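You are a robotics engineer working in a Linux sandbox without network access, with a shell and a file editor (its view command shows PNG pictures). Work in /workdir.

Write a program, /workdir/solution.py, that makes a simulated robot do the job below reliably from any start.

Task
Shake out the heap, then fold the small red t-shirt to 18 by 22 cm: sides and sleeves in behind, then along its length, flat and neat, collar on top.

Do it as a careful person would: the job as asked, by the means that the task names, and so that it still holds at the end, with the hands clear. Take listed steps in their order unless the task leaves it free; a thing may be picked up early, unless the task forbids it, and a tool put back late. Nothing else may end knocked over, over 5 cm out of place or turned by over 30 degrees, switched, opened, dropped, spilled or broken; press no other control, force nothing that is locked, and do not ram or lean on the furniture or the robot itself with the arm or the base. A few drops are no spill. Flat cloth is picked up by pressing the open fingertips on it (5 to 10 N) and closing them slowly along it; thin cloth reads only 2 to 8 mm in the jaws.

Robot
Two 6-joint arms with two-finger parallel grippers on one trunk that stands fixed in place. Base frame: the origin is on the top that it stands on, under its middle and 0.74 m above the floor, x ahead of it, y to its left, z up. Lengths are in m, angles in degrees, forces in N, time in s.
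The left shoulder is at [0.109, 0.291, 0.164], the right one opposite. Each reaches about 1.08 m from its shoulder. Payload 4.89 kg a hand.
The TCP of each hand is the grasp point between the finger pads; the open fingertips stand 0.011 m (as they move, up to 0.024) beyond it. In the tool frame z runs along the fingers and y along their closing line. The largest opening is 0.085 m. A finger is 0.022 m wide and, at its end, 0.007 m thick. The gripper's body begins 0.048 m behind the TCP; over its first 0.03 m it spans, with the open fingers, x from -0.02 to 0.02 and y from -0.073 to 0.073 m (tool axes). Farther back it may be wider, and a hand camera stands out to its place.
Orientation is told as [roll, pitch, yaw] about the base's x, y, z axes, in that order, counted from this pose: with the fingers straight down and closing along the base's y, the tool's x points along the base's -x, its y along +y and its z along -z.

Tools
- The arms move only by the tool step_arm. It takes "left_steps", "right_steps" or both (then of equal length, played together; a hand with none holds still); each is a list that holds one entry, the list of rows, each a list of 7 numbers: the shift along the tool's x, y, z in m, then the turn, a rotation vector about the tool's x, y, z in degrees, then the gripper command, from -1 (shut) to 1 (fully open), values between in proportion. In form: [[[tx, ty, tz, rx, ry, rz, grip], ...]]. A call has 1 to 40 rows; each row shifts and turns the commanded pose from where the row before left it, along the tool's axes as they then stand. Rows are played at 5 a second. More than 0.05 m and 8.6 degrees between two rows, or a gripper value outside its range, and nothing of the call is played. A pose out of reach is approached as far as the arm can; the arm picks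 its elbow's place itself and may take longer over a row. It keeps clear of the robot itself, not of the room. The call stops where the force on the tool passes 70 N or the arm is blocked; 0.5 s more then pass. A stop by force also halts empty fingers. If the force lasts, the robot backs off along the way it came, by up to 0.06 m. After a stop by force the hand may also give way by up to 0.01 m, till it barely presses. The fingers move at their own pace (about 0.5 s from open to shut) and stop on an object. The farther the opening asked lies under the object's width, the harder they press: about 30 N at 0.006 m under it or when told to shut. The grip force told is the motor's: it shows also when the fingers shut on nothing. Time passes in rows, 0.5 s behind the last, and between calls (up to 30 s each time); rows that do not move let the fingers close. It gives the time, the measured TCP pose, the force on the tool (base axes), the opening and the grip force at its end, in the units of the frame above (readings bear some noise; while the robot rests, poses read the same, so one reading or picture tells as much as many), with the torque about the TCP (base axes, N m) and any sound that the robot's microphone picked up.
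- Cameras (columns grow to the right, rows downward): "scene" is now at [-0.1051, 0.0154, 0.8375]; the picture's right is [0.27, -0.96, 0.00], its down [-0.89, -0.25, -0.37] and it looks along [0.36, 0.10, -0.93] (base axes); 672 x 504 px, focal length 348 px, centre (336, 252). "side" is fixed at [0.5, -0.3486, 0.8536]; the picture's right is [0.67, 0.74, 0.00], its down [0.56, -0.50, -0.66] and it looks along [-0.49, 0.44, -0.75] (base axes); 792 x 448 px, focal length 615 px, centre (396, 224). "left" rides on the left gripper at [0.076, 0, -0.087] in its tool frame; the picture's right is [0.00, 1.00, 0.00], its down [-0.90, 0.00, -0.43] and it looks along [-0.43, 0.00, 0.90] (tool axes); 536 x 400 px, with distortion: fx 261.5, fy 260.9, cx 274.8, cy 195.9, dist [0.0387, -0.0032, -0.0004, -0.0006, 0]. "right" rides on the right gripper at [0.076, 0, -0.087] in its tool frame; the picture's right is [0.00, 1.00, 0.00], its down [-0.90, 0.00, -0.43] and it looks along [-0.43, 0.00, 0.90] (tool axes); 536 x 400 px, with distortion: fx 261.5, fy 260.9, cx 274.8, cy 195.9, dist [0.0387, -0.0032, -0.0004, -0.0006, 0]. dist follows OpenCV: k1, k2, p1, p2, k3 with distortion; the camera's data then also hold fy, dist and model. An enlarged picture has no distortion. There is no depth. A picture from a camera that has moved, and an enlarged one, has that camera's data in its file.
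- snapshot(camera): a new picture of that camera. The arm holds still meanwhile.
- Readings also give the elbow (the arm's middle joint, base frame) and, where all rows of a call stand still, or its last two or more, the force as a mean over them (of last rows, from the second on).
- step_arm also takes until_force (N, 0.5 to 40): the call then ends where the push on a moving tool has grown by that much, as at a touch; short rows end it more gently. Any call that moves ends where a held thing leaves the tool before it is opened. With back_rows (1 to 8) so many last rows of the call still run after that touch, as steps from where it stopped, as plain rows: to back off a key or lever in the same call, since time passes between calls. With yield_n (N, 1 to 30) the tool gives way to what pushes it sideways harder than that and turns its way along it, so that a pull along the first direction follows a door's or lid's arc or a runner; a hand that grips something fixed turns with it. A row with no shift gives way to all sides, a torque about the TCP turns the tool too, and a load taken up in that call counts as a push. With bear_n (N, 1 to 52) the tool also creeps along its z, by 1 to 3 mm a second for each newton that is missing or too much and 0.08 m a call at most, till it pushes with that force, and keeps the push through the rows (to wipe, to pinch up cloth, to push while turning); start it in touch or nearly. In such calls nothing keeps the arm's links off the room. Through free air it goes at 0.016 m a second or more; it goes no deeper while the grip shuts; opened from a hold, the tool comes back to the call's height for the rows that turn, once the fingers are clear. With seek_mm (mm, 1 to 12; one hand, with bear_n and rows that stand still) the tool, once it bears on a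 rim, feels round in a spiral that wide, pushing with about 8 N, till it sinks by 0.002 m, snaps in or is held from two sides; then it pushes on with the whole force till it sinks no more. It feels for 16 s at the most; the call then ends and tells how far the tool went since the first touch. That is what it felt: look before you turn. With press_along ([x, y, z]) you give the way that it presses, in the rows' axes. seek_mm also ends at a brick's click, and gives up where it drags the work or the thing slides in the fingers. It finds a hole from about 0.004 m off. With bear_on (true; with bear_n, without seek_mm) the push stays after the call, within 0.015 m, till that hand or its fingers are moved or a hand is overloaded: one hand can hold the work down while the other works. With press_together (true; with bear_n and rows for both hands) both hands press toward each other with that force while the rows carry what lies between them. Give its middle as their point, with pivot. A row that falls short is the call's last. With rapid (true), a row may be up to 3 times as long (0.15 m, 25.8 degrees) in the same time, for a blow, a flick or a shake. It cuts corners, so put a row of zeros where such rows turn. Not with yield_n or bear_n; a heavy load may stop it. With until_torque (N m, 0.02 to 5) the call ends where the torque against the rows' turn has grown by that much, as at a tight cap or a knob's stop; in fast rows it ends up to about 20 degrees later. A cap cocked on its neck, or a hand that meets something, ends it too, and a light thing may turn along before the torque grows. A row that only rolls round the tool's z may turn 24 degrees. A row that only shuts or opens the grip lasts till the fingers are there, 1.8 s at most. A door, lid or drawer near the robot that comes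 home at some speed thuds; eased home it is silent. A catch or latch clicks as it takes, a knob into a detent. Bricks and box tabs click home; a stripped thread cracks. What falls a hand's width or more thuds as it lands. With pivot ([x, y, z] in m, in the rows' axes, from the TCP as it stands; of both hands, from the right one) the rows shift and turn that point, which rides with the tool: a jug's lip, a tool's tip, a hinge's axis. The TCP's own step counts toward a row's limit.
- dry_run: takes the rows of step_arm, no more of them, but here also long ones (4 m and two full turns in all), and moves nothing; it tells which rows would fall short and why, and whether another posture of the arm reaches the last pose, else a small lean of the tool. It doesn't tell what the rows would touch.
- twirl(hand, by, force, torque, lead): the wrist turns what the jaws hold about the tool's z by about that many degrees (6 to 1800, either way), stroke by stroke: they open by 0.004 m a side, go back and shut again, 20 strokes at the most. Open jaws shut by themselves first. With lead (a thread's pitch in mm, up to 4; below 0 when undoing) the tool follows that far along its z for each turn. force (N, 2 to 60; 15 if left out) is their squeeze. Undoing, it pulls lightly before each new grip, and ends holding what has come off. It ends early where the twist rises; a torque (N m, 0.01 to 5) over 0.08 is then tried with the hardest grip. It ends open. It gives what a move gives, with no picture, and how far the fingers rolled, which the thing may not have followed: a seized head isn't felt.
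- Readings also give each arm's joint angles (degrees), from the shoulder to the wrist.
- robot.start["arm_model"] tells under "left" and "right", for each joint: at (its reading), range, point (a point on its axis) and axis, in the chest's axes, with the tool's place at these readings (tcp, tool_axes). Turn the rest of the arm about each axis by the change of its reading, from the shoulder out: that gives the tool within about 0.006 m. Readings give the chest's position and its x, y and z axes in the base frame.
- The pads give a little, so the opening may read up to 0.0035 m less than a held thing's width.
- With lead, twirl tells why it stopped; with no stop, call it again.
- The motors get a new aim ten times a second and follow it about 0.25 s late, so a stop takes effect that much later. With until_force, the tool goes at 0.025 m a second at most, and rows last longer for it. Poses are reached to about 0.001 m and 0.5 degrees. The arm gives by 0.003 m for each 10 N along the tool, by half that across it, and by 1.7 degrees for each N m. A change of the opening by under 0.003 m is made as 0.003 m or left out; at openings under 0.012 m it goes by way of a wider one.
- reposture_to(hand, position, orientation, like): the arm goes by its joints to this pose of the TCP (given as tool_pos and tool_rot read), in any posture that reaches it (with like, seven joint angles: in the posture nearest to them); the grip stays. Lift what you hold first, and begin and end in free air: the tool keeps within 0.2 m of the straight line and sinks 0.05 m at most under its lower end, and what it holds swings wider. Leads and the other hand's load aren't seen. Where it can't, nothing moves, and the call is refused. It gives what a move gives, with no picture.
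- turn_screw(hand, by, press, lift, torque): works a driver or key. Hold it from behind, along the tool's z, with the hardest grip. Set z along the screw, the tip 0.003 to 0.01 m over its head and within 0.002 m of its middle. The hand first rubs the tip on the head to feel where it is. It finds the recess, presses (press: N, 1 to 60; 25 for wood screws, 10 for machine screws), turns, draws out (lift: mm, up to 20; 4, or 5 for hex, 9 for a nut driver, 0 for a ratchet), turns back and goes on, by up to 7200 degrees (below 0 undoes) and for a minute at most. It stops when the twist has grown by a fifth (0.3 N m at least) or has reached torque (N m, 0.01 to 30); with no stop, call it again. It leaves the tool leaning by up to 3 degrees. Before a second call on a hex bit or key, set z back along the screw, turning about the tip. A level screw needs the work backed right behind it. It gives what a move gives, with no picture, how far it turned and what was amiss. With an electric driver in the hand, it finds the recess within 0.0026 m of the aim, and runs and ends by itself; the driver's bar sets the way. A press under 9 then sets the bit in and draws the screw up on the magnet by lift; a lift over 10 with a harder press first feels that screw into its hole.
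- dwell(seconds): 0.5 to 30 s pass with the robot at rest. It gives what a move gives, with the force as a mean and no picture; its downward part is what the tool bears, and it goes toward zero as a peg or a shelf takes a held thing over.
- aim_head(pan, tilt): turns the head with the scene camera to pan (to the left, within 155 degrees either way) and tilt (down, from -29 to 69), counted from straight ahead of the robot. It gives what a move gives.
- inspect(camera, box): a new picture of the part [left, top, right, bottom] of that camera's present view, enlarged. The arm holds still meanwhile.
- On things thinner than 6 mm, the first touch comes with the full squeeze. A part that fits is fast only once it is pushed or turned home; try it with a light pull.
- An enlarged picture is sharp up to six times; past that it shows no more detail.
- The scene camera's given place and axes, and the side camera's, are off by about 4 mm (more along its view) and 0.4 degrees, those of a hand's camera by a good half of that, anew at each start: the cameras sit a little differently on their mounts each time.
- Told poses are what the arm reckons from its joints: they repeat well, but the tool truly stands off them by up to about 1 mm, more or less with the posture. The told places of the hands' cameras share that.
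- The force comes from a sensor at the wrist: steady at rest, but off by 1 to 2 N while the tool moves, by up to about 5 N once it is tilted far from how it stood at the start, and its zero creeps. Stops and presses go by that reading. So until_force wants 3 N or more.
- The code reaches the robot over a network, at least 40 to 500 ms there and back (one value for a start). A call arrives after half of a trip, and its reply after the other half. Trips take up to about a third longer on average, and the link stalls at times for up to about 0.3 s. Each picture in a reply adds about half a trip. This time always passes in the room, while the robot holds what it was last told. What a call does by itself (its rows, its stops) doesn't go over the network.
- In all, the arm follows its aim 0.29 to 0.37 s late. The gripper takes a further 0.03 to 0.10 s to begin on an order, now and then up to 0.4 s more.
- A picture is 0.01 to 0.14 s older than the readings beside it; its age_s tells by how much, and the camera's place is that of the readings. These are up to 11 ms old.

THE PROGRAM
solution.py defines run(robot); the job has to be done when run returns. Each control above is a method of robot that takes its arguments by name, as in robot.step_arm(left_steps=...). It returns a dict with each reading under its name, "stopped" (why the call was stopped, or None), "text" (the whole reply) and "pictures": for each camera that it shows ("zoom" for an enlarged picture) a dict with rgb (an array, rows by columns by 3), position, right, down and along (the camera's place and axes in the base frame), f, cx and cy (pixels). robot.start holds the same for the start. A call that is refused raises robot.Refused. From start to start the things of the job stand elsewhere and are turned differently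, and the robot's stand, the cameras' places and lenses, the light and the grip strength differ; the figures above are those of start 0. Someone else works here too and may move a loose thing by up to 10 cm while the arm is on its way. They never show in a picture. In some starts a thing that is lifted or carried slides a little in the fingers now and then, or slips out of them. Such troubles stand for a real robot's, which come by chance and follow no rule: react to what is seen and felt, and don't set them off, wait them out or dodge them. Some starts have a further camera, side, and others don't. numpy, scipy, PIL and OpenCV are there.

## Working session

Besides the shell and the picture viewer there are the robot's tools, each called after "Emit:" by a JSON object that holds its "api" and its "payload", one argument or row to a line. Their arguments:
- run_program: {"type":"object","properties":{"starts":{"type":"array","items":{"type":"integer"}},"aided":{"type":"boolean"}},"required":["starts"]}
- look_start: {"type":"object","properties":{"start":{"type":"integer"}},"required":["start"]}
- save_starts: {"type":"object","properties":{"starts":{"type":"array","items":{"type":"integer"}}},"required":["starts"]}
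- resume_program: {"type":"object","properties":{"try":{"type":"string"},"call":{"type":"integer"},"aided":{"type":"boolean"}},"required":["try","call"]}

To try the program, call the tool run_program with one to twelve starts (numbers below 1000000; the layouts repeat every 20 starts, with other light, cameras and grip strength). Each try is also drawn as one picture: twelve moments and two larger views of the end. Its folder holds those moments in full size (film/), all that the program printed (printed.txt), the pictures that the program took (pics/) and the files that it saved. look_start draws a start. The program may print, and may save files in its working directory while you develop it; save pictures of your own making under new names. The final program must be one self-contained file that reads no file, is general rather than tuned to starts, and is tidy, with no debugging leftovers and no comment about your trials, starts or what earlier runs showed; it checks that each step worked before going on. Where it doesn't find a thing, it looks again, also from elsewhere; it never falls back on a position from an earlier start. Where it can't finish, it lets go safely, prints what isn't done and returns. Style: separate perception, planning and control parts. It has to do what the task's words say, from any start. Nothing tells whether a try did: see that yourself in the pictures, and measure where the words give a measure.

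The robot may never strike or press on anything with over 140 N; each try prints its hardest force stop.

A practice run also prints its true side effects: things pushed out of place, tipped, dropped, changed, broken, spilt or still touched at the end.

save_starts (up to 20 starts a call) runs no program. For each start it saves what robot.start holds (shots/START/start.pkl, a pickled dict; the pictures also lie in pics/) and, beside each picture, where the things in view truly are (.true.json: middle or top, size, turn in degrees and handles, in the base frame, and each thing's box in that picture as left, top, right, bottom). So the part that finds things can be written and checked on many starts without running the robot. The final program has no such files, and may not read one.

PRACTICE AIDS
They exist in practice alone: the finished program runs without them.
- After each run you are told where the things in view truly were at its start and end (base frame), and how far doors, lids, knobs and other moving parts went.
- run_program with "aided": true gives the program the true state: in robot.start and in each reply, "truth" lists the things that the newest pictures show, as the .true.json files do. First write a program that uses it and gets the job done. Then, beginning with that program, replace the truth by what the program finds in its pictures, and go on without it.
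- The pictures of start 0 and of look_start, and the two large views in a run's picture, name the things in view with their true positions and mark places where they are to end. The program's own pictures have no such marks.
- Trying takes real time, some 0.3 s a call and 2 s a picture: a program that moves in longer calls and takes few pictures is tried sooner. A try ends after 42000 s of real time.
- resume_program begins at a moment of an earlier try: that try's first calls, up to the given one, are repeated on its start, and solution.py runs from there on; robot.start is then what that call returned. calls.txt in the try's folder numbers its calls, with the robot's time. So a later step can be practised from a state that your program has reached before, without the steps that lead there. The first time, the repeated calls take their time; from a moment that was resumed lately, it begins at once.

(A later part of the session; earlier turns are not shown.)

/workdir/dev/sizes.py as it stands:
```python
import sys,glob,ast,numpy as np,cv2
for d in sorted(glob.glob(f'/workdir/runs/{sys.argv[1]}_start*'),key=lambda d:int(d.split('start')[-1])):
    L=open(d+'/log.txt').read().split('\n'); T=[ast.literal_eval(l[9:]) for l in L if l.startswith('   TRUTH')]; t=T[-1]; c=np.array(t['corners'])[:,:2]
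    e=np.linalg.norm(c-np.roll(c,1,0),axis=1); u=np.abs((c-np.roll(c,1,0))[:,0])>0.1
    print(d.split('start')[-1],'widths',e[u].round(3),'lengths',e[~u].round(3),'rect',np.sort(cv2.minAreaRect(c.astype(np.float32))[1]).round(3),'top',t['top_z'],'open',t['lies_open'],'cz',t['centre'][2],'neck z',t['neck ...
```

Emit:
{"api": "run_program", "payload": {
  "starts": [0,1,2,3,4,5,7,8,10,12,13,15],
  "aided": true
}}

```text
start 0: the program ran to its end; ended at 206 s after 96 calls; force stops 1, the hardest at 70 N; side effects: none; picture: runs/015_start0/film.png
truly, at the start (base frame, m): small red t-shirt middle [0.188, 0.07, 0.032], its own corners (two of the hem, then the upper outer ends) [[0.109, 0.066, 0.001], [0.181, 0.075, 0.001], [0.237, -0.028, 0.001], [0.133, 0.147, 0.001]], the middle of its top edge [0.272, 0.048, 0.005], 20% lying open; welcome sign middle [0.567, -0.114, 0.025], turned -90.0 degrees
truly, at the end (base frame, m): small red t-shirt middle [0.314, -0.091, 0.014], its own corners (two of the hem, then the upper outer ends) [[0.349, -0.193, 0.017], [0.3, -0.202, 0.007], [0.363, -0.088, 0.027], [0.35, -0.045, 0.011]], the middle of its top edge [0.343, -0.184, 0.018], 26% lying open; ironing basket middle [0.41, -0.403, 0.045], turned -1.0 degrees; welcome sign middle [0.567, -0.114, 0.025], turned -90.0 degrees

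start 1: the program ran to its end; ended at 247 s after 107 calls; force stops 0; side effects: none; picture: runs/015_start1/film.png
truly, at the start (base frame, m): small red t-shirt middle [0.232, 0.052, 0.032], its own corners (two of the hem, then the upper outer ends) [[0.311, 0.056, 0.001], [0.239, 0.047, 0.001], [0.183, 0.15, 0.001], [0.287, -0.025, 0.001]], the middle of its top edge [0.148, 0.074, 0.005], 20% lying open; welcome sign middle [0.617, -0.114, 0.025], turned -90.0 degrees; ironing basket middle [0.472, -0.413, 0.045], turned 2.0 degrees
truly, at the end (base frame, m): small red t-shirt middle [0.349, -0.066, 0.013], its own corners (two of the hem, then the upper outer ends) [[0.363, -0.176, 0.015], [0.322, -0.186, 0.015], [0.398, -0.047, 0.021], [0.343, -0.064, 0.005]], the middle of its top edge [0.336, -0.161, 0.009], 28% lying open; ironing basket middle [0.472, -0.413, 0.045], turned 2.0 degrees; welcome sign middle [0.617, -0.114, 0.025], turned -90.0 degrees

start 2: the program ran to its end; ended at 170 s after 68 calls; force stops 0; side effects: none; picture: runs/015_start2/film.png
truly, at the start (base frame, m): small red t-shirt middle [0.238, 0.07, 0.032], its own corners (two of the hem, then the upper outer ends) [[0.159, 0.066, 0.001], [0.231, 0.075, 0.001], [0.287, -0.028, 0.001], [0.183, 0.147, 0.001]], the middle of its top edge [0.322, 0.048, 0.005], 20% lying open; welcome sign middle [0.617, -0.114, 0.025], turned -90.0 degrees
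truly, at the end (base frame, m): small red t-shirt middle [0.326, 0.004, 0.007], its own corners (two of the hem, then the upper outer ends) [[0.518, 0.171, 0.011], [0.239, 0.255, 0.008], [0.186, 0.002, 0.004], [0.505, -0.183, 0.002]], the middle of its top edge [0.245, -0.172, 0.002], 80% lying open; welcome sign middle [0.617, -0.114, 0.025], turned -90.0 degrees; ironing basket middle [0.454, -0.409, 0.045], turned 0.0 degrees

start 3: the program ran to its end; ended at 336 s after 138 calls; force stops 0; side effects: none; picture: runs/015_start3/film.png
truly, at the start (base frame, m): small red t-shirt middle [0.232, 0.052, 0.032], its own corners (two of the hem, then the upper outer ends) [[0.311, 0.056, 0.001], [0.239, 0.047, 0.001], [0.183, 0.15, 0.001], [0.287, -0.025, 0.001]], the middle of its top edge [0.148, 0.074, 0.005], 20% lying open; welcome sign middle [0.617, -0.114, 0.025], turned -90.0 degrees
truly, at the end (base frame, m): small red t-shirt middle [0.358, -0.068, 0.016], its own corners (two of the hem, then the upper outer ends) [[0.398, -0.185, 0.011], [0.339, -0.188, 0.016], [0.371, -0.068, 0.02], [0.352, -0.024, 0.006]], the middle of its top edge [0.358, -0.144, 0.031], 27% lying open; ironing basket middle [0.517, -0.411, 0.045], turned 0.0 degrees; welcome sign middle [0.617, -0.114, 0.025], turned -90.0 degrees

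start 4: the program ran to its end; ended at 102 s after 51 calls; force stops 0; side effects: none; picture: runs/015_start4/film.png
truly, at the start (base frame, m): small red t-shirt middle [0.238, 0.07, 0.032], its own corners (two of the hem, then the upper outer ends) [[0.159, 0.066, 0.001], [0.231, 0.075, 0.001], [0.287, -0.028, 0.001], [0.183, 0.147, 0.001]], the middle of its top edge [0.322, 0.048, 0.005], 20% lying open; welcome sign middle [0.617, -0.114, 0.025], turned -90.0 degrees; ironing basket middle [0.507, -0.414, 0.045], turned -1.0 degrees
truly, at the end (base frame, m): small red t-shirt middle [0.28, 0.138, 0.013], its own corners (two of the hem, then the upper outer ends) [[0.296, 0.003, 0.014], [0.18, 0.093, 0.043], [0.147, 0.208, 0.012], [0.511, 0.114, 0.01]], the middle of its top edge [0.325, 0.292, 0.006], 51% lying open; welcome sign middle [0.617, -0.114, 0.025], turned -90.0 degrees

start 5: the program ran to its end; ended at 295 s after 120 calls; force stops 0; side effects: none; picture: runs/015_start5/film.png
truly, at the start (base frame, m): small red t-shirt middle [0.232, 0.052, 0.032], its own corners (two of the hem, then the upper outer ends) [[0.311, 0.056, 0.001], [0.239, 0.047, 0.001], [0.183, 0.15, 0.001], [0.287, -0.025, 0.001]], the middle of its top edge [0.148, 0.074, 0.005], 20% lying open; welcome sign middle [0.617, -0.114, 0.025], turned -90.0 degrees
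truly, at the end (base frame, m): small red t-shirt middle [0.356, -0.072, 0.013], its own corners (two of the hem, then the upper outer ends) [[0.38, -0.197, 0.009], [0.325, -0.18, 0.007], [0.414, -0.069, 0.014], [0.353, -0.062, 0.012]], the middle of its top edge [0.359, -0.155, 0.025], 28% lying open; ironing basket middle [0.517, -0.411, 0.045], turned 0.0 degrees; welcome sign middle [0.617, -0.114, 0.025], turned -90.0 degrees

start 7: the program ran to its end; ended at 204 s after 90 calls; force stops 0; side effects: none; picture: runs/015_start7/film.png
truly, at the start (base frame, m): small red t-shirt middle [0.238, 0.07, 0.032], its own corners (two of the hem, then the upper outer ends) [[0.159, 0.066, 0.001], [0.231, 0.075, 0.001], [0.287, -0.028, 0.001], [0.183, 0.147, 0.001]], the middle of its top edge [0.322, 0.048, 0.005], 20% lying open; welcome sign middle [0.617, -0.114, 0.025], turned -90.0 degrees
truly, at the end (base frame, m): small red t-shirt middle [0.345, -0.076, 0.014], its own corners (two of the hem, then the upper outer ends) [[0.335, -0.176, 0.01], [0.324, -0.184, 0.02], [0.374, -0.067, 0.019], [0.354, -0.085, 0.018]], the middle of its top edge [0.329, -0.167, 0.023], 25% lying open; ironing basket middle [0.524, -0.415, 0.045], turned -1.0 degrees; welcome sign middle [0.617, -0.114, 0.025], turned -90.0 degrees

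start 8: the program ran to its end; ended at 222 s after 90 calls; force stops 0; side effects: none; picture: runs/015_start8/film.png
truly, at the start (base frame, m): small red t-shirt middle [0.188, 0.07, 0.032], its own corners (two of the hem, then the upper outer ends) [[0.109, 0.066, 0.001], [0.181, 0.075, 0.001], [0.237, -0.028, 0.001], [0.133, 0.147, 0.001]], the middle of its top edge [0.272, 0.048, 0.005], 20% lying open; welcome sign middle [0.567, -0.114, 0.025], turned -90.0 degrees
truly, at the end (base frame, m): small red t-shirt middle [0.311, -0.059, 0.014], its own corners (two of the hem, then the upper outer ends) [[0.34, -0.175, 0.015], [0.284, -0.18, 0.015], [0.36, -0.066, 0.023], [0.344, -0.002, 0.005]], the middle of its top edge [0.291, -0.097, 0.032], 28% lying open; ironing basket middle [0.467, -0.411, 0.045], turned 0.0 degrees; welcome sign middle [0.567, -0.114, 0.025], turned -90.0 degrees

start 10: the program ran to its end; ended at 525 s after 198 calls; force stops 0; side effects: none; picture: runs/015_start10/film.png
truly, at the start (base frame, m): small red t-shirt middle [0.288, 0.07, 0.032], its own corners (two of the hem, then the upper outer ends) [[0.209, 0.065, 0.001], [0.281, 0.074, 0.001], [0.337, -0.028, 0.001], [0.233, 0.147, 0.001]], the middle of its top edge [0.372, 0.048, 0.005], 20% lying open; welcome sign middle [0.667, -0.114, 0.025], turned -90.0 degrees; ironing basket middle [0.567, -0.411, 0.045], turned 0.0 degrees
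truly, at the end (base frame, m): small red t-shirt middle [0.354, -0.08, 0.014], its own corners (two of the hem, then the upper outer ends) [[0.39, -0.189, 0.013], [0.341, -0.191, 0.015], [0.372, -0.1, 0.008], [0.4, -0.035, 0.01]], the middle of its top edge [0.352, -0.164, 0.021], 28% lying open; ironing basket middle [0.567, -0.411, 0.045], turned 0.0 degrees; welcome sign middle [0.667, -0.114, 0.025], turned -90.0 degrees

start 12: the program ran to its end; ended at 354 s after 159 calls; force stops 0; side effects: none; picture: runs/015_start12/film.png
truly, at the start (base frame, m): small red t-shirt middle [0.238, 0.07, 0.032], its own corners (two of the hem, then the upper outer ends) [[0.159, 0.066, 0.001], [0.231, 0.075, 0.001], [0.287, -0.028, 0.001], [0.183, 0.147, 0.001]], the middle of its top edge [0.322, 0.048, 0.005], 20% lying open; welcome sign middle [0.617, -0.114, 0.025], turned -90.0 degrees
truly, at the end (base frame, m): small red t-shirt middle [0.358, -0.064, 0.015], its own corners (two of the hem, then the upper outer ends) [[0.385, -0.18, 0.006], [0.338, -0.186, 0.009], [0.393, -0.037, 0.027], [0.381, -0.099, 0.013]], the middle of its top edge [0.347, -0.131, 0.033], 28% lying open; ironing basket middle [0.51, -0.402, 0.045], turned -1.0 degrees; welcome sign middle [0.617, -0.114, 0.025], turned -90.0 degrees

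start 13: the program ran to its end; ended at 479 s after 207 calls; force stops 0; side effects: none; picture: runs/015_start13/film.png
truly, at the start (base frame, m): small red t-shirt middle [0.188, 0.07, 0.032], its own corners (two of the hem, then the upper outer ends) [[0.109, 0.066, 0.001], [0.181, 0.075, 0.001], [0.237, -0.028, 0.001], [0.133, 0.147, 0.001]], the middle of its top edge [0.272, 0.048, 0.005], 20% lying open; welcome sign middle [0.567, -0.114, 0.025], turned -90.0 degrees
truly, at the end (base frame, m): small red t-shirt middle [0.469, 0.015, 0.016], its own corners (two of the hem, then the upper outer ends) [[0.478, -0.172, 0.009], [0.358, -0.133, 0.008], [0.406, -0.036, 0.013], [0.567, 0.052, 0.001]], the middle of its top edge [0.465, 0.188, 0.003], 35% lying open; ironing basket middle [0.467, -0.411, 0.045], turned 0.0 degrees; welcome sign middle [0.567, -0.114, 0.025], turned -90.0 degrees

start 15: the program ran to its end; ended at 291 s after 123 calls; force stops 0; side effects: none; picture: runs/015_start15/film.png
truly, at the start (base frame, m): small red t-shirt middle [0.238, 0.07, 0.032], its own corners (two of the hem, then the upper outer ends) [[0.159, 0.066, 0.001], [0.231, 0.075, 0.001], [0.287, -0.028, 0.001], [0.183, 0.147, 0.001]], the middle of its top edge [0.322, 0.048, 0.005], 20% lying open; welcome sign middle [0.617, -0.114, 0.025], turned -90.0 degrees
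truly, at the end (base frame, m): small red t-shirt middle [0.348, -0.051, 0.015], its own corners (two of the hem, then the upper outer ends) [[0.358, -0.17, 0.013], [0.306, -0.17, 0.016], [0.375, -0.026, 0.02], [0.392, -0.028, 0.009]], the middle of its top edge [0.349, -0.138, 0.019], 28% lying open; ironing basket middle [0.517, -0.405, 0.045], turned -1.0 degrees; welcome sign middle [0.617, -0.114, 0.025], turned -90.0 degrees
```

```bash
cd /workdir; for s in 0 1 2 3 4 5 7 8 10 12 13 15; do echo "=== $s real $(awk '/^#/{for(i=1;i<=NF;i++) if($i=="real") s+=$(i+1)} END{print s}' runs/015_start$s/log.txt)"; grep "Trying\|Setback\|FORCED\|folded\|Not done\|^shirt\|hanging_l\|creased" runs/015_start$s/log.txt | sed 's/np.float64//g; s/ cpu.*//' | cut -c1-130 | uniq -c | cut -c5-; done
```

```text
=== 0 real 5200
  1 shirt     [0.14  0.016] [0.675 0.738] len 0.173 area 0.0319 [[0.043, 0.108], [0.043, 0.108]]
  1 FORCED DROP
  1 Trying again: what was held has left the tool
  1 shirt     [ 0.488 -0.036] [-0.978  0.211] len 0.147 area 0.0430 [[0.093, 0.196], [0.093, 0.196]]
  1 Trying again: stopped in row 3 (right hand): the force on the tool passed its limit at 70 N (the readings are from after the stop)
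  1 shirt     [ 0.488 -0.038] [-0.975  0.223] len 0.149 area 0.0430 [[0.091, 0.196], [0.091, 0.196]]
  1 hanging_length ((0.306), 'span', (0.48))
  1 shirt hem    [0.211 0.038] [1.    0.003] len 0.325 area 0.1131 [[0.299, 0.245], [0.303, -0.26]]
  1 hanging_length ((0.399), 'span', (0.322))
  1 shirt hem open down smooth [ 0.331 -0.202] [-0.072  0.997] len 0.441 area 0.1422 [[0.344, 0.225], [0.336, -0.229]]
  1 shirt hem open down smooth [ 0.332 -0.202] [-0.077  0.997] len 0.440 area 0.1453 [[0.332, 0.244], [0.325, -0.241]]
  1 creased_share 0.0
  1 The shirt is folded to 18.3 by 21.9 cm
=== 1 real 6843
  1 shirt     [0.187 0.004] [0.756 0.655] len 0.149 area 0.0286 [[0.005, 0.084], [0.005, 0.084]]
  1 FORCED DROP
  1 Trying again: what was held has left the tool
  1 shirt     [0.467 0.006] [-0.856 -0.518] len 0.166 area 0.0359 [[0.117, -0.133], [0.117, -0.133]]
  1 hanging_length ((0.327), 'span', (0.383))
  1 shirt     [ 0.369 -0.075] [0.515 0.857] len 0.381 area 0.0881 [[0.201, 0.164], [0.2, -0.094]]
  1 hanging_length ((0.324), 'span', (0.431))
  1 shirt hem    [0.245 0.07 ] [ 0.993 -0.117] len 0.329 area 0.1049 [[0.306, 0.232], [0.328, -0.219]]
  1 hanging_length ((0.411), 'span', (0.311))
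  1 shirt hem open down smooth [ 0.346 -0.2  ] [0.021 1.   ] len 0.437 area 0.1410 [[0.308, 0.232], [0.328, -0.215]]
  1 shirt hem open down smooth [ 0.345 -0.198] [0.03 1.  ] len 0.434 area 0.1443 [[0.316, 0.244], [0.333, -0.224]]
  1 creased_share 0.0001
  1 The shirt is folded to 17.7 by 22.3 cm
=== 2 real 5166
  1 shirt     [0.19  0.017] [0.699 0.715] len 0.176 area 0.0317 [[0.042, 0.112], [0.042, 0.112]]
  1 hanging_length ((0.298), 'span', (0.495))
  1 shirt hem    [0.27  0.026] [0.971 0.238] len 0.330 area 0.1032 [[0.326, 0.197], [0.207, -0.288]]
  1 FORCED DROP
  1 Trying again: what was held has left the tool
  1 shirt     [0.465 0.107] [-0.999  0.052] len 0.153 area 0.0297 [[0.152, 0.045], [0.152, 0.045]]
  1 hanging_length ((0.252), 'span', (0.335))
  1 shirt     [ 0.403 -0.051] [0.586 0.81 ] len 0.303 area 0.0591 [[0.23, 0.11], [0.201, -0.032]]
  1 hanging_length ((0.33), 'span', (0.319))
  4 Setback: a hand fell short of its path
  1 Not done: shake out, fold one side in, fold the other side in, fold along the length
=== 3 real 8016
  1 shirt     [0.191 0.009] [0.76 0.65] len 0.151 area 0.0291 [[0.005, 0.085], [0.005, 0.085]]
  1 hanging_length ((0.275), 'span', (0.494))
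  1 shirt hem    [0.27  0.064] [ 0.998 -0.065] len 0.308 area 0.1005 [[0.262, 0.26], [0.284, -0.22]]
  1 hanging_length ((0.397), 'span', (0.32))
  1 FORCED DROP
  1 Trying again: what was held has left the tool
  1 shirt     [0.438 0.144] [-0.875  0.483] len 0.177 area 0.0411 [[0.17, 0.111], [0.17, 0.111]]
  1 hanging_length ((0.242), 'span', (0.515))
  1 shirt     [0.36  0.103] [ 0.816 -0.579] len 0.358 area 0.0854 [[0.2, 0.079], [0.352, -0.167]]
  1 hanging_length ((0.293), 'span', (0.484))
  1 shirt hem    [0.275 0.051] [ 0.997 -0.079] len 0.320 area 0.1048 [[0.265, 0.281], [0.296, -0.207]]
  1 hanging_length ((0.393), 'span', (0.319))
  1 shirt hem open  smooth [ 0.366 -0.193] [0.061 0.998] len 0.436 area 0.1436 [[0.324, 0.237], [0.337, -0.245]]
  1 hanging_length ((0.407), 'span', (0.324))
  1 shirt hem open down smooth [ 0.37  -0.192] [-0.066  0.998] len 0.440 area 0.1409 [[0.343, 0.192], [0.34, -0.235]]
  1 shirt hem open down smooth [ 0.37  -0.192] [-0.106  0.994] len 0.430 area 0.1435 [[0.337, 0.21], [0.32, -0.253]]
  1 creased_share 0.0021
  1 The shirt is folded to 19.3 by 21.3 cm
=== 4 real 2601
  1 shirt     [0.19  0.003] [0.683 0.73 ] len 0.173 area 0.0309 [[0.043, 0.107], [0.043, 0.107]]
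  1 hanging_length ((0.281), 'span', (0.455))
  1 shirt hem    [0.283 0.042] [0.98  0.197] len 0.307 area 0.0946 [[0.297, 0.171], [0.216, -0.287]]
  1 hanging_length ((0.422), 'span', (0.306))
  1 FORCED DROP
  1 Trying again: what was held has left the tool
  1 shirt     [0.202 0.198] [ 0.91  -0.414] len 0.318 area 0.0737 [[0.2, 0.123], [0.201, -0.079]]
  1 Trying again: a hand fell short of its path
  4 Setback: a hand fell short of its path
  1 Not done: shake out, fold one side in, fold the other side in, fold along the length
=== 5 real 7430
  1 shirt     [0.182 0.002] [0.746 0.665] len 0.151 area 0.0290 [[0.015, 0.095], [0.015, 0.095]]
  1 FORCED DROP
  1 Trying again: what was held has left the tool
  1 shirt     [ 0.236 -0.007] [0.879 0.477] len 0.172 area 0.0319 [[0.015, 0.089], [0.015, 0.089]]
  1 hanging_length ((0.167), 'span', (0.299))
  1 shirt     [0.445 0.069] [ 0.986 -0.168] len 0.148 area 0.0356 [[-0.034, -0.001], [-0.034, -0.001]]
  1 hanging_length ((0.386), 'span', (0.38))
  1 shirt hem    [0.203 0.001] [0.931 0.365] len 0.399 area 0.1124 [[0.297, 0.157], [0.261, -0.251]]
  1 hanging_length ((0.407), 'span', (0.317))
  1 shirt hem open  smooth [ 0.35  -0.206] [-0.016  1.   ] len 0.431 area 0.1401 [[0.325, 0.238], [0.331, -0.227]]
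  1 hanging_length ((0.412), 'span', (0.309))
  1 shirt hem open down smooth [ 0.345 -0.21 ] [0.013 1.   ] len 0.430 area 0.1387 [[0.33, 0.233], [0.298, -0.216]]
  1 shirt hem open down smooth [ 0.35  -0.209] [0.003 1.   ] len 0.427 area 0.1432 [[0.324, 0.245], [0.305, -0.242]]
  1 creased_share 0.0002
  1 The shirt is folded to 18.2 by 22.8 cm
=== 7 real 4899
  1 shirt     [0.191 0.008] [0.698 0.716] len 0.176 area 0.0319 [[0.042, 0.113], [0.042, 0.113]]
  1 hanging_length ((0.288), 'span', (0.496))
  1 shirt hem    [0.274 0.013] [0.981 0.195] len 0.330 area 0.1037 [[0.327, 0.196], [0.22, -0.291]]
  1 hanging_length ((0.413), 'span', (0.312))
  1 shirt hem open down smooth [ 0.354 -0.206] [0.018 1.   ] len 0.441 area 0.1453 [[0.333, 0.244], [0.322, -0.217]]
  1 shirt hem open down smooth [ 0.357 -0.204] [0.015 1.   ] len 0.437 area 0.1465 [[0.328, 0.247], [0.314, -0.226]]
  1 FORCED DROP
  1 Trying again: the cloth has slipped
  1 creased_share 0.0016
  1 The shirt is folded to 17.3 by 22.0 cm
=== 8 real 5463
  1 shirt     [0.14  0.007] [0.675 0.738] len 0.172 area 0.0312 [[0.009, 0.074], [0.009, 0.074]]
  1 hanging_length ((0.291), 'span', (0.497))
  1 shirt hem    [0.228 0.01 ] [0.982 0.19 ] len 0.335 area 0.1016 [[0.329, 0.183], [0.218, -0.287]]
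  1 hanging_length ((0.414), 'span', (0.31))
  1 shirt hem open down smooth [ 0.3   -0.204] [0.021 1.   ] len 0.437 area 0.1437 [[0.335, 0.239], [0.341, -0.218]]
  1 shirt hem open down smooth [ 0.301 -0.204] [0.026 1.   ] len 0.436 area 0.1457 [[0.323, 0.247], [0.331, -0.238]]
  1 FORCED DROP
  1 Trying again: the cloth has slipped
  1 creased_share 0.0143
  1 The shirt is folded to 18.4 by 22.2 cm
=== 10 real 10669
  1 shirt     [0.246 0.018] [0.706 0.708] len 0.180 area 0.0327 [[0.007, 0.079], [0.007, 0.079]]
  1 hanging_length ((0.278), 'span', (0.495))
  1 shirt hem    [0.276 0.02 ] [0.982 0.187] len 0.338 area 0.1042 [[0.332, 0.194], [0.225, -0.284]]
  1 hanging_length ((0.404), 'span', (0.314))
  1 shirt hem open down smooth [ 0.362 -0.198] [0.002 1.   ] len 0.441 area 0.1437 [[0.348, 0.223], [0.335, -0.228]]
  1 shirt hem open down smooth [ 0.362 -0.198] [0.003 1.   ] len 0.438 area 0.1463 [[0.335, 0.24], [0.324, -0.242]]
  1 Setback: FORCED RESTART
  1 shirt     [ 0.28  -0.081] [1.    0.001] len 0.192 area 0.0397 [[-0.003, -0.109], [-0.003, -0.109]]
  1 hanging_length ((0.161), 'span', (0.262))
  1 shirt     [0.605 0.051] [-1.     0.015] len 0.215 area 0.0384 [[0.2, 0.044], [0.201, 0.006]]
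  1 hanging_length ((0.171), 'span', (0.332))
  1 shirt     [0.458 0.131] [ 0.706 -0.708] len 0.236 area 0.0376 [[0.21, -0.063], [0.234, -0.114]]
  1 Trying again: the cloth has left a hand
  1 shirt     [ 0.346 -0.046] [0.919 0.395] len 0.154 area 0.0339 [[-0.009, 0.062], [-0.009, 0.062]]
  1 hanging_length ((0.232), 'span', (0.346))
  1 shirt hem    [0.378 0.19 ] [ 0.728 -0.685] len 0.340 area 0.0701 [[0.2, 0.067], [0.336, -0.121]]
  1 hanging_length ((0.411), 'span', (0.306))
  1 shirt hem open down smooth [ 0.374 -0.2  ] [-0.062  0.998] len 0.436 area 0.1347 [[0.351, 0.18], [0.342, -0.224]]
  1 shirt hem open down smooth [ 0.375 -0.2  ] [-0.101  0.995] len 0.423 area 0.1375 [[0.346, 0.2], [0.313, -0.246]]
  1 creased_share 0.0003
  1 The shirt is folded to 18.5 by 22.3 cm
=== 12 real 7782
  1 shirt     [0.194 0.018] [0.704 0.711] len 0.177 area 0.0322 [[0.008, 0.079], [0.008, 0.079]]
  1 hanging_length ((0.286), 'span', (0.493))
  1 shirt hem    [0.277 0.023] [0.971 0.239] len 0.337 area 0.1055 [[0.334, 0.207], [0.218, -0.282]]
  1 hanging_length ((0.407), 'span', (0.313))
  1 shirt hem open down smooth [ 0.371 -0.199] [-0.017  1.   ] len 0.439 area 0.1413 [[0.324, 0.22], [0.331, -0.203]]
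  1 shirt hem open down smooth [ 0.372 -0.199] [-0.018  1.   ] len 0.438 area 0.1463 [[0.322, 0.248], [0.319, -0.236]]
  1 Setback: FORCED RESTART
  1 shirt     [0.466 0.06 ] [-0.975  0.22 ] len 0.199 area 0.0763 [[0.162, 0.098], [0.162, 0.098]]
  1 hanging_length ((0.234), 'span', (0.462))
  1 shirt     [0.379 0.051] [ 0.885 -0.466] len 0.272 area 0.0680 [[0.201, -0.007], [0.27, -0.139]]
  1 hanging_length ((0.276), 'span', (0.447))
  1 shirt hem open   [ 0.405 -0.151] [0.263 0.965] len 0.438 area 0.1183 [[0.311, 0.24], [0.372, -0.076]]
  1 hanging_length ((0.428), 'span', (0.308))
  1 shirt hem open down smooth [ 0.356 -0.195] [-0.027  1.   ] len 0.442 area 0.1343 [[0.329, 0.195], [0.36, -0.2]]
  1 shirt hem open down smooth [ 0.358 -0.195] [0.017 1.   ] len 0.432 area 0.1402 [[0.308, 0.239], [0.356, -0.206]]
  1 creased_share 0.0008
  1 The shirt is folded to 18.1 by 22.6 cm
=== 13 real 10727
  1 shirt     [0.139 0.017] [0.699 0.715] len 0.174 area 0.0318 [[0.04, 0.11], [0.04, 0.11]]
  1 hanging_length ((0.282), 'span', (0.498))
  1 shirt hem    [0.232 0.018] [0.984 0.18 ] len 0.332 area 0.1025 [[0.33, 0.194], [0.213, -0.283]]
  1 hanging_length ((0.409), 'span', (0.318))
  1 shirt hem open down smooth [ 0.309 -0.207] [-0.021  1.   ] len 0.443 area 0.1482 [[0.332, 0.241], [0.35, -0.235]]
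  1 FORCED DROP
  1 Trying again: the cloth has slipped
  1 creased_share 0.076
  1 Setback: the packet's top is not smooth
  1 shirt     [ 0.229 -0.078] [0.991 0.131] len 0.206 area 0.0435 [[0.2, 0.082], [0.201, 0.035]]
  1 hanging_length ((0.187), 'span', (0.288))
  1 shirt     [0.544 0.059] [-0.999  0.04 ] len 0.209 area 0.0394 [[0.201, 0.036], [0.201, -0.009]]
  1 hanging_length ((0.37), 'span', (0.226))
  1 shirt     [0.26  0.217] [ 0.289 -0.957] len 0.428 area 0.1128 [[0.418, 0.058], [0.376, -0.174]]
  1 hanging_length ((0.216), 'span', (0.5))
  1 shirt     [ 0.516 -0.018] [-0.999 -0.038] len 0.240 area 0.0853 [[0.2, 0.083], [0.2, -0.061]]
  1 hanging_length ((0.202), 'span', (0.437))
  1 shirt     [ 0.521 -0.015] [-0.998  0.071] len 0.237 area 0.0667 [[0.221, 0.152], [0.201, 0.08]]
  1 hanging_length ((0.176), 'span', (0.506))
  1 shirt     [ 0.529 -0.012] [-0.999  0.04 ] len 0.229 area 0.0737 [[0.201, 0.113], [0.2, -0.08]]
  1 hanging_length ((0.165), 'span', (0.418))
  1 shirt     [ 0.524 -0.001] [-1.     0.004] len 0.216 area 0.0601 [[0.204, 0.169], [0.2, 0.125]]
  1 hanging_length ((0.104), 'span', (0.501))
  1 shirt     [0.548 0.038] [-0.998  0.057] len 0.172 area 0.0538 [[0.172, 0.06], [0.172, 0.06]]
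  1 hanging_length ((0.159), 'span', (0.413))
  1 shirt     [ 0.547 -0.025] [-0.993  0.118] len 0.211 area 0.0527 [[0.203, 0.13], [0.2, 0.068]]
  1 Setback: the shirt could not be laid open
  1 Not done: shake out, fold one side in, fold the other side in, fold along the length
=== 15 real 6922
  1 shirt     [0.197 0.013] [0.677 0.736] len 0.176 area 0.0319 [[0.043, 0.11], [0.043, 0.11]]
  1 hanging_length ((0.282), 'span', (0.495))
  1 shirt hem    [0.281 0.023] [0.964 0.267] len 0.340 area 0.1052 [[0.336, 0.199], [0.216, -0.285]]
  1 hanging_length ((0.408), 'span', (0.318))
  1 shirt hem open down smooth [ 0.379 -0.196] [-0.011  1.   ] len 0.440 area 0.1439 [[0.333, 0.238], [0.33, -0.233]]
  1 Setback: FORCED RESTART
  1 shirt hem    [0.465 0.205] [-0.365 -0.931] len 0.441 area 0.1123 [[0.346, 0.212], [0.206, -0.116]]
  1 hanging_length ((0.394), 'span', (0.32))
  1 shirt hem    [0.425 0.201] [-0.389 -0.921] len 0.433 area 0.1346 [[0.315, 0.255], [0.357, -0.185]]
  1 hanging_length ((0.412), 'span', (0.308))
  1 shirt hem open down smooth [ 0.351 -0.189] [0.052 0.999] len 0.446 area 0.1406 [[0.322, 0.197], [0.334, -0.227]]
  1 shirt hem open down smooth [ 0.349 -0.187] [0.032 0.999] len 0.439 area 0.1434 [[0.315, 0.221], [0.314, -0.251]]
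  1 creased_share 0.0138
  1 The shirt is folded to 18.0 by 22.7 cm
```

```bash
cd /workdir; python3 dev/sizes.py 015; python3 dev/stage.py 015 0,1,3,5,7,8,10,12,15 "packet_size" -1 5 0.001 "(0.19,0.51,-0.24,0.1)"
```

```text
0 widths [0.169 0.183] lengths [0.206 0.203] rect [0.183 0.205] top 0.041 open 0.26 cz 0.014 neck z 0.018 ['[0.1978, 0.2195, 0.9199]']
1 widths [0.167 0.174] lengths [0.221 0.219] rect [0.174 0.225] top 0.041 open 0.28 cz 0.013 neck z 0.009 ['[0.1916, 0.2229, 0.9526]']
2 widths [] lengths [0.026 0.294 0.095 0.351] rect [0.083 0.351] top 0.544 open 0.14 cz 0.383 neck z 0.525 []
3 widths [0.183 0.173] lengths [0.201 0.204] rect [0.183 0.204] top 0.053 open 0.27 cz 0.016 neck z 0.031 ['[0.2075, 0.213, 0.9249] ']
4 widths [0.278 0.245 0.223 0.244] lengths [] rect [0.245 0.296] top 0.065 open 0.51 cz 0.013 neck z 0.006 []
5 widths [0.18  0.177] lengths [0.212 0.223] rect [0.18  0.223] top 0.043 open 0.28 cz 0.013 neck z 0.025 ['[0.1965, 0.228, 0.9371] ']
7 widths [0.164 0.173] lengths [0.203 0.21 ] rect [0.173 0.21 ] top 0.041 open 0.25 cz 0.014 neck z 0.023 ['[0.1882, 0.2199, 0.9317]']
8 widths [0.176 0.187] lengths [0.212 0.211] rect [0.187 0.212] top 0.057 open 0.28 cz 0.014 neck z 0.032 ['[0.1995, 0.2216, 0.9491]']
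10 widths [0.175 0.176] lengths [0.213 0.219] rect [0.176 0.226] top 0.045 open 0.28 cz 0.014 neck z 0.021 ['[0.1998, 0.2229, 0.9286]']
12 widths [0.171 0.181] lengths [0.206 0.211] rect [0.181 0.211] top 0.048 open 0.28 cz 0.015 neck z 0.033 ['[0.1956, 0.2263, 0.9399]']
13 widths [0.203 0.401] lengths [0.347 0.094] rect [0.203 0.397] top 0.05 open 0.35 cz 0.016 neck z 0.003 ['[0.2043, 0.2363, 0.9008]']
15 widths [0.177 0.164] lengths [0.218 0.218] rect [0.177 0.218] top 0.044 open 0.28 cz 0.015 neck z 0.019 ['[0.1951, 0.2266, 0.9534]']
```

View /workdir/dev/v.jpg

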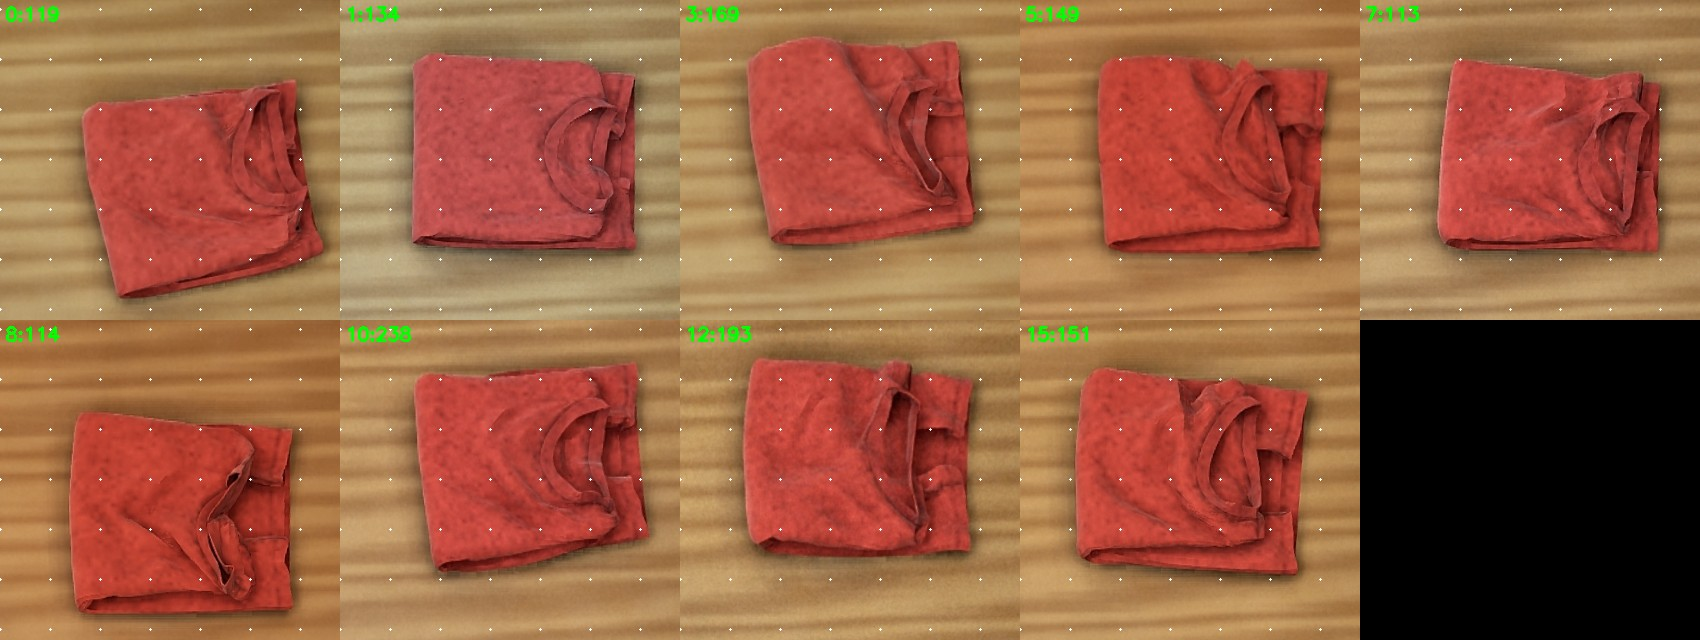

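```bash
cd /workdir; ls; ls src dev runs | head -200; wc -l src/*.py
```

```text
__pycache__
dev
pics
runs
shots
solution.py
src
src_old_010
src_old_013
start0
dev:
S.py
base.py
build.sh
common.py
common2.py
dbg.py
e1.py
e2.py
e3.py
e4.py
e5.py
e6.py
e7.py
e8.py
edges.py
hang.py
hump.py
ids.py
kin.py
last.py
log.py
mk.sh
mock0.py
mock1.py
pinches.py
pz.py
quiet.py
r1.py
res.sh
sheet.py
sizes.py
sleeves.py
stage.py
starts0.jpg
starts1.jpg
starts2.jpg
starts3.jpg
t_dry.py
t_feas.py
t_fit.py
t_lay.py
t_mc.py
t_neck.py
t_room.py
t_top.py
tail13.py
tap.py
tops.py
util.py
v.jpg
v1.jpg
v13.py
v14.py
v15.py
v2.jpg
widths.py

runs:
002_start1
003_start2
004_start1
004_start3
004_start4
004_start7
005_start0
006_start1
006_start10
006_start11
006_start12
006_start15
006_start17
006_start2
006_start3
006_start4
006_start5
006_start7
006_start9
007_start0
007_start1
007_start12
007_start13
007_start14
007_start2
007_start3
007_start4
007_start5
007_start6
007_start7
007_start9
008_start1
008_start10
008_start14
008_start19
009_start0
009_start1
009_start10
009_start11
009_start2
009_start3
009_start4
009_start5
009_start6
009_start7
009_start8
009_start9
010_start0
010_start1
010_start10
010_start11
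010_start2
010_start3
010_start4
010_start5
010_start6
010_start7
010_start8
010_start9
011_start9
012_start9
013_start0
013_start1
013_start10
013_start11
013_start2
013_start3
013_start4
013_start5
013_start6
013_start7
013_start8
013_start9
014_start0
014_start10
014_start12
014_start13
014_start14
014_start15
014_start16
014_start17
014_start18
014_start19
014_start2
014_start7
015_start0
015_start1
015_start10
015_start12
015_start13
015_start15
015_start2
015_start3
015_start4
015_start5
015_start7
015_start8

src:
p0.py
p1.py
p2a.py
p2b.py
p3.py
p4.py
   56 src/p0.py
  290 src/p1.py
  154 src/p2a.py
  310 src/p2b.py
  155 src/p3.py
  218 src/p4.py
 1183 total
```

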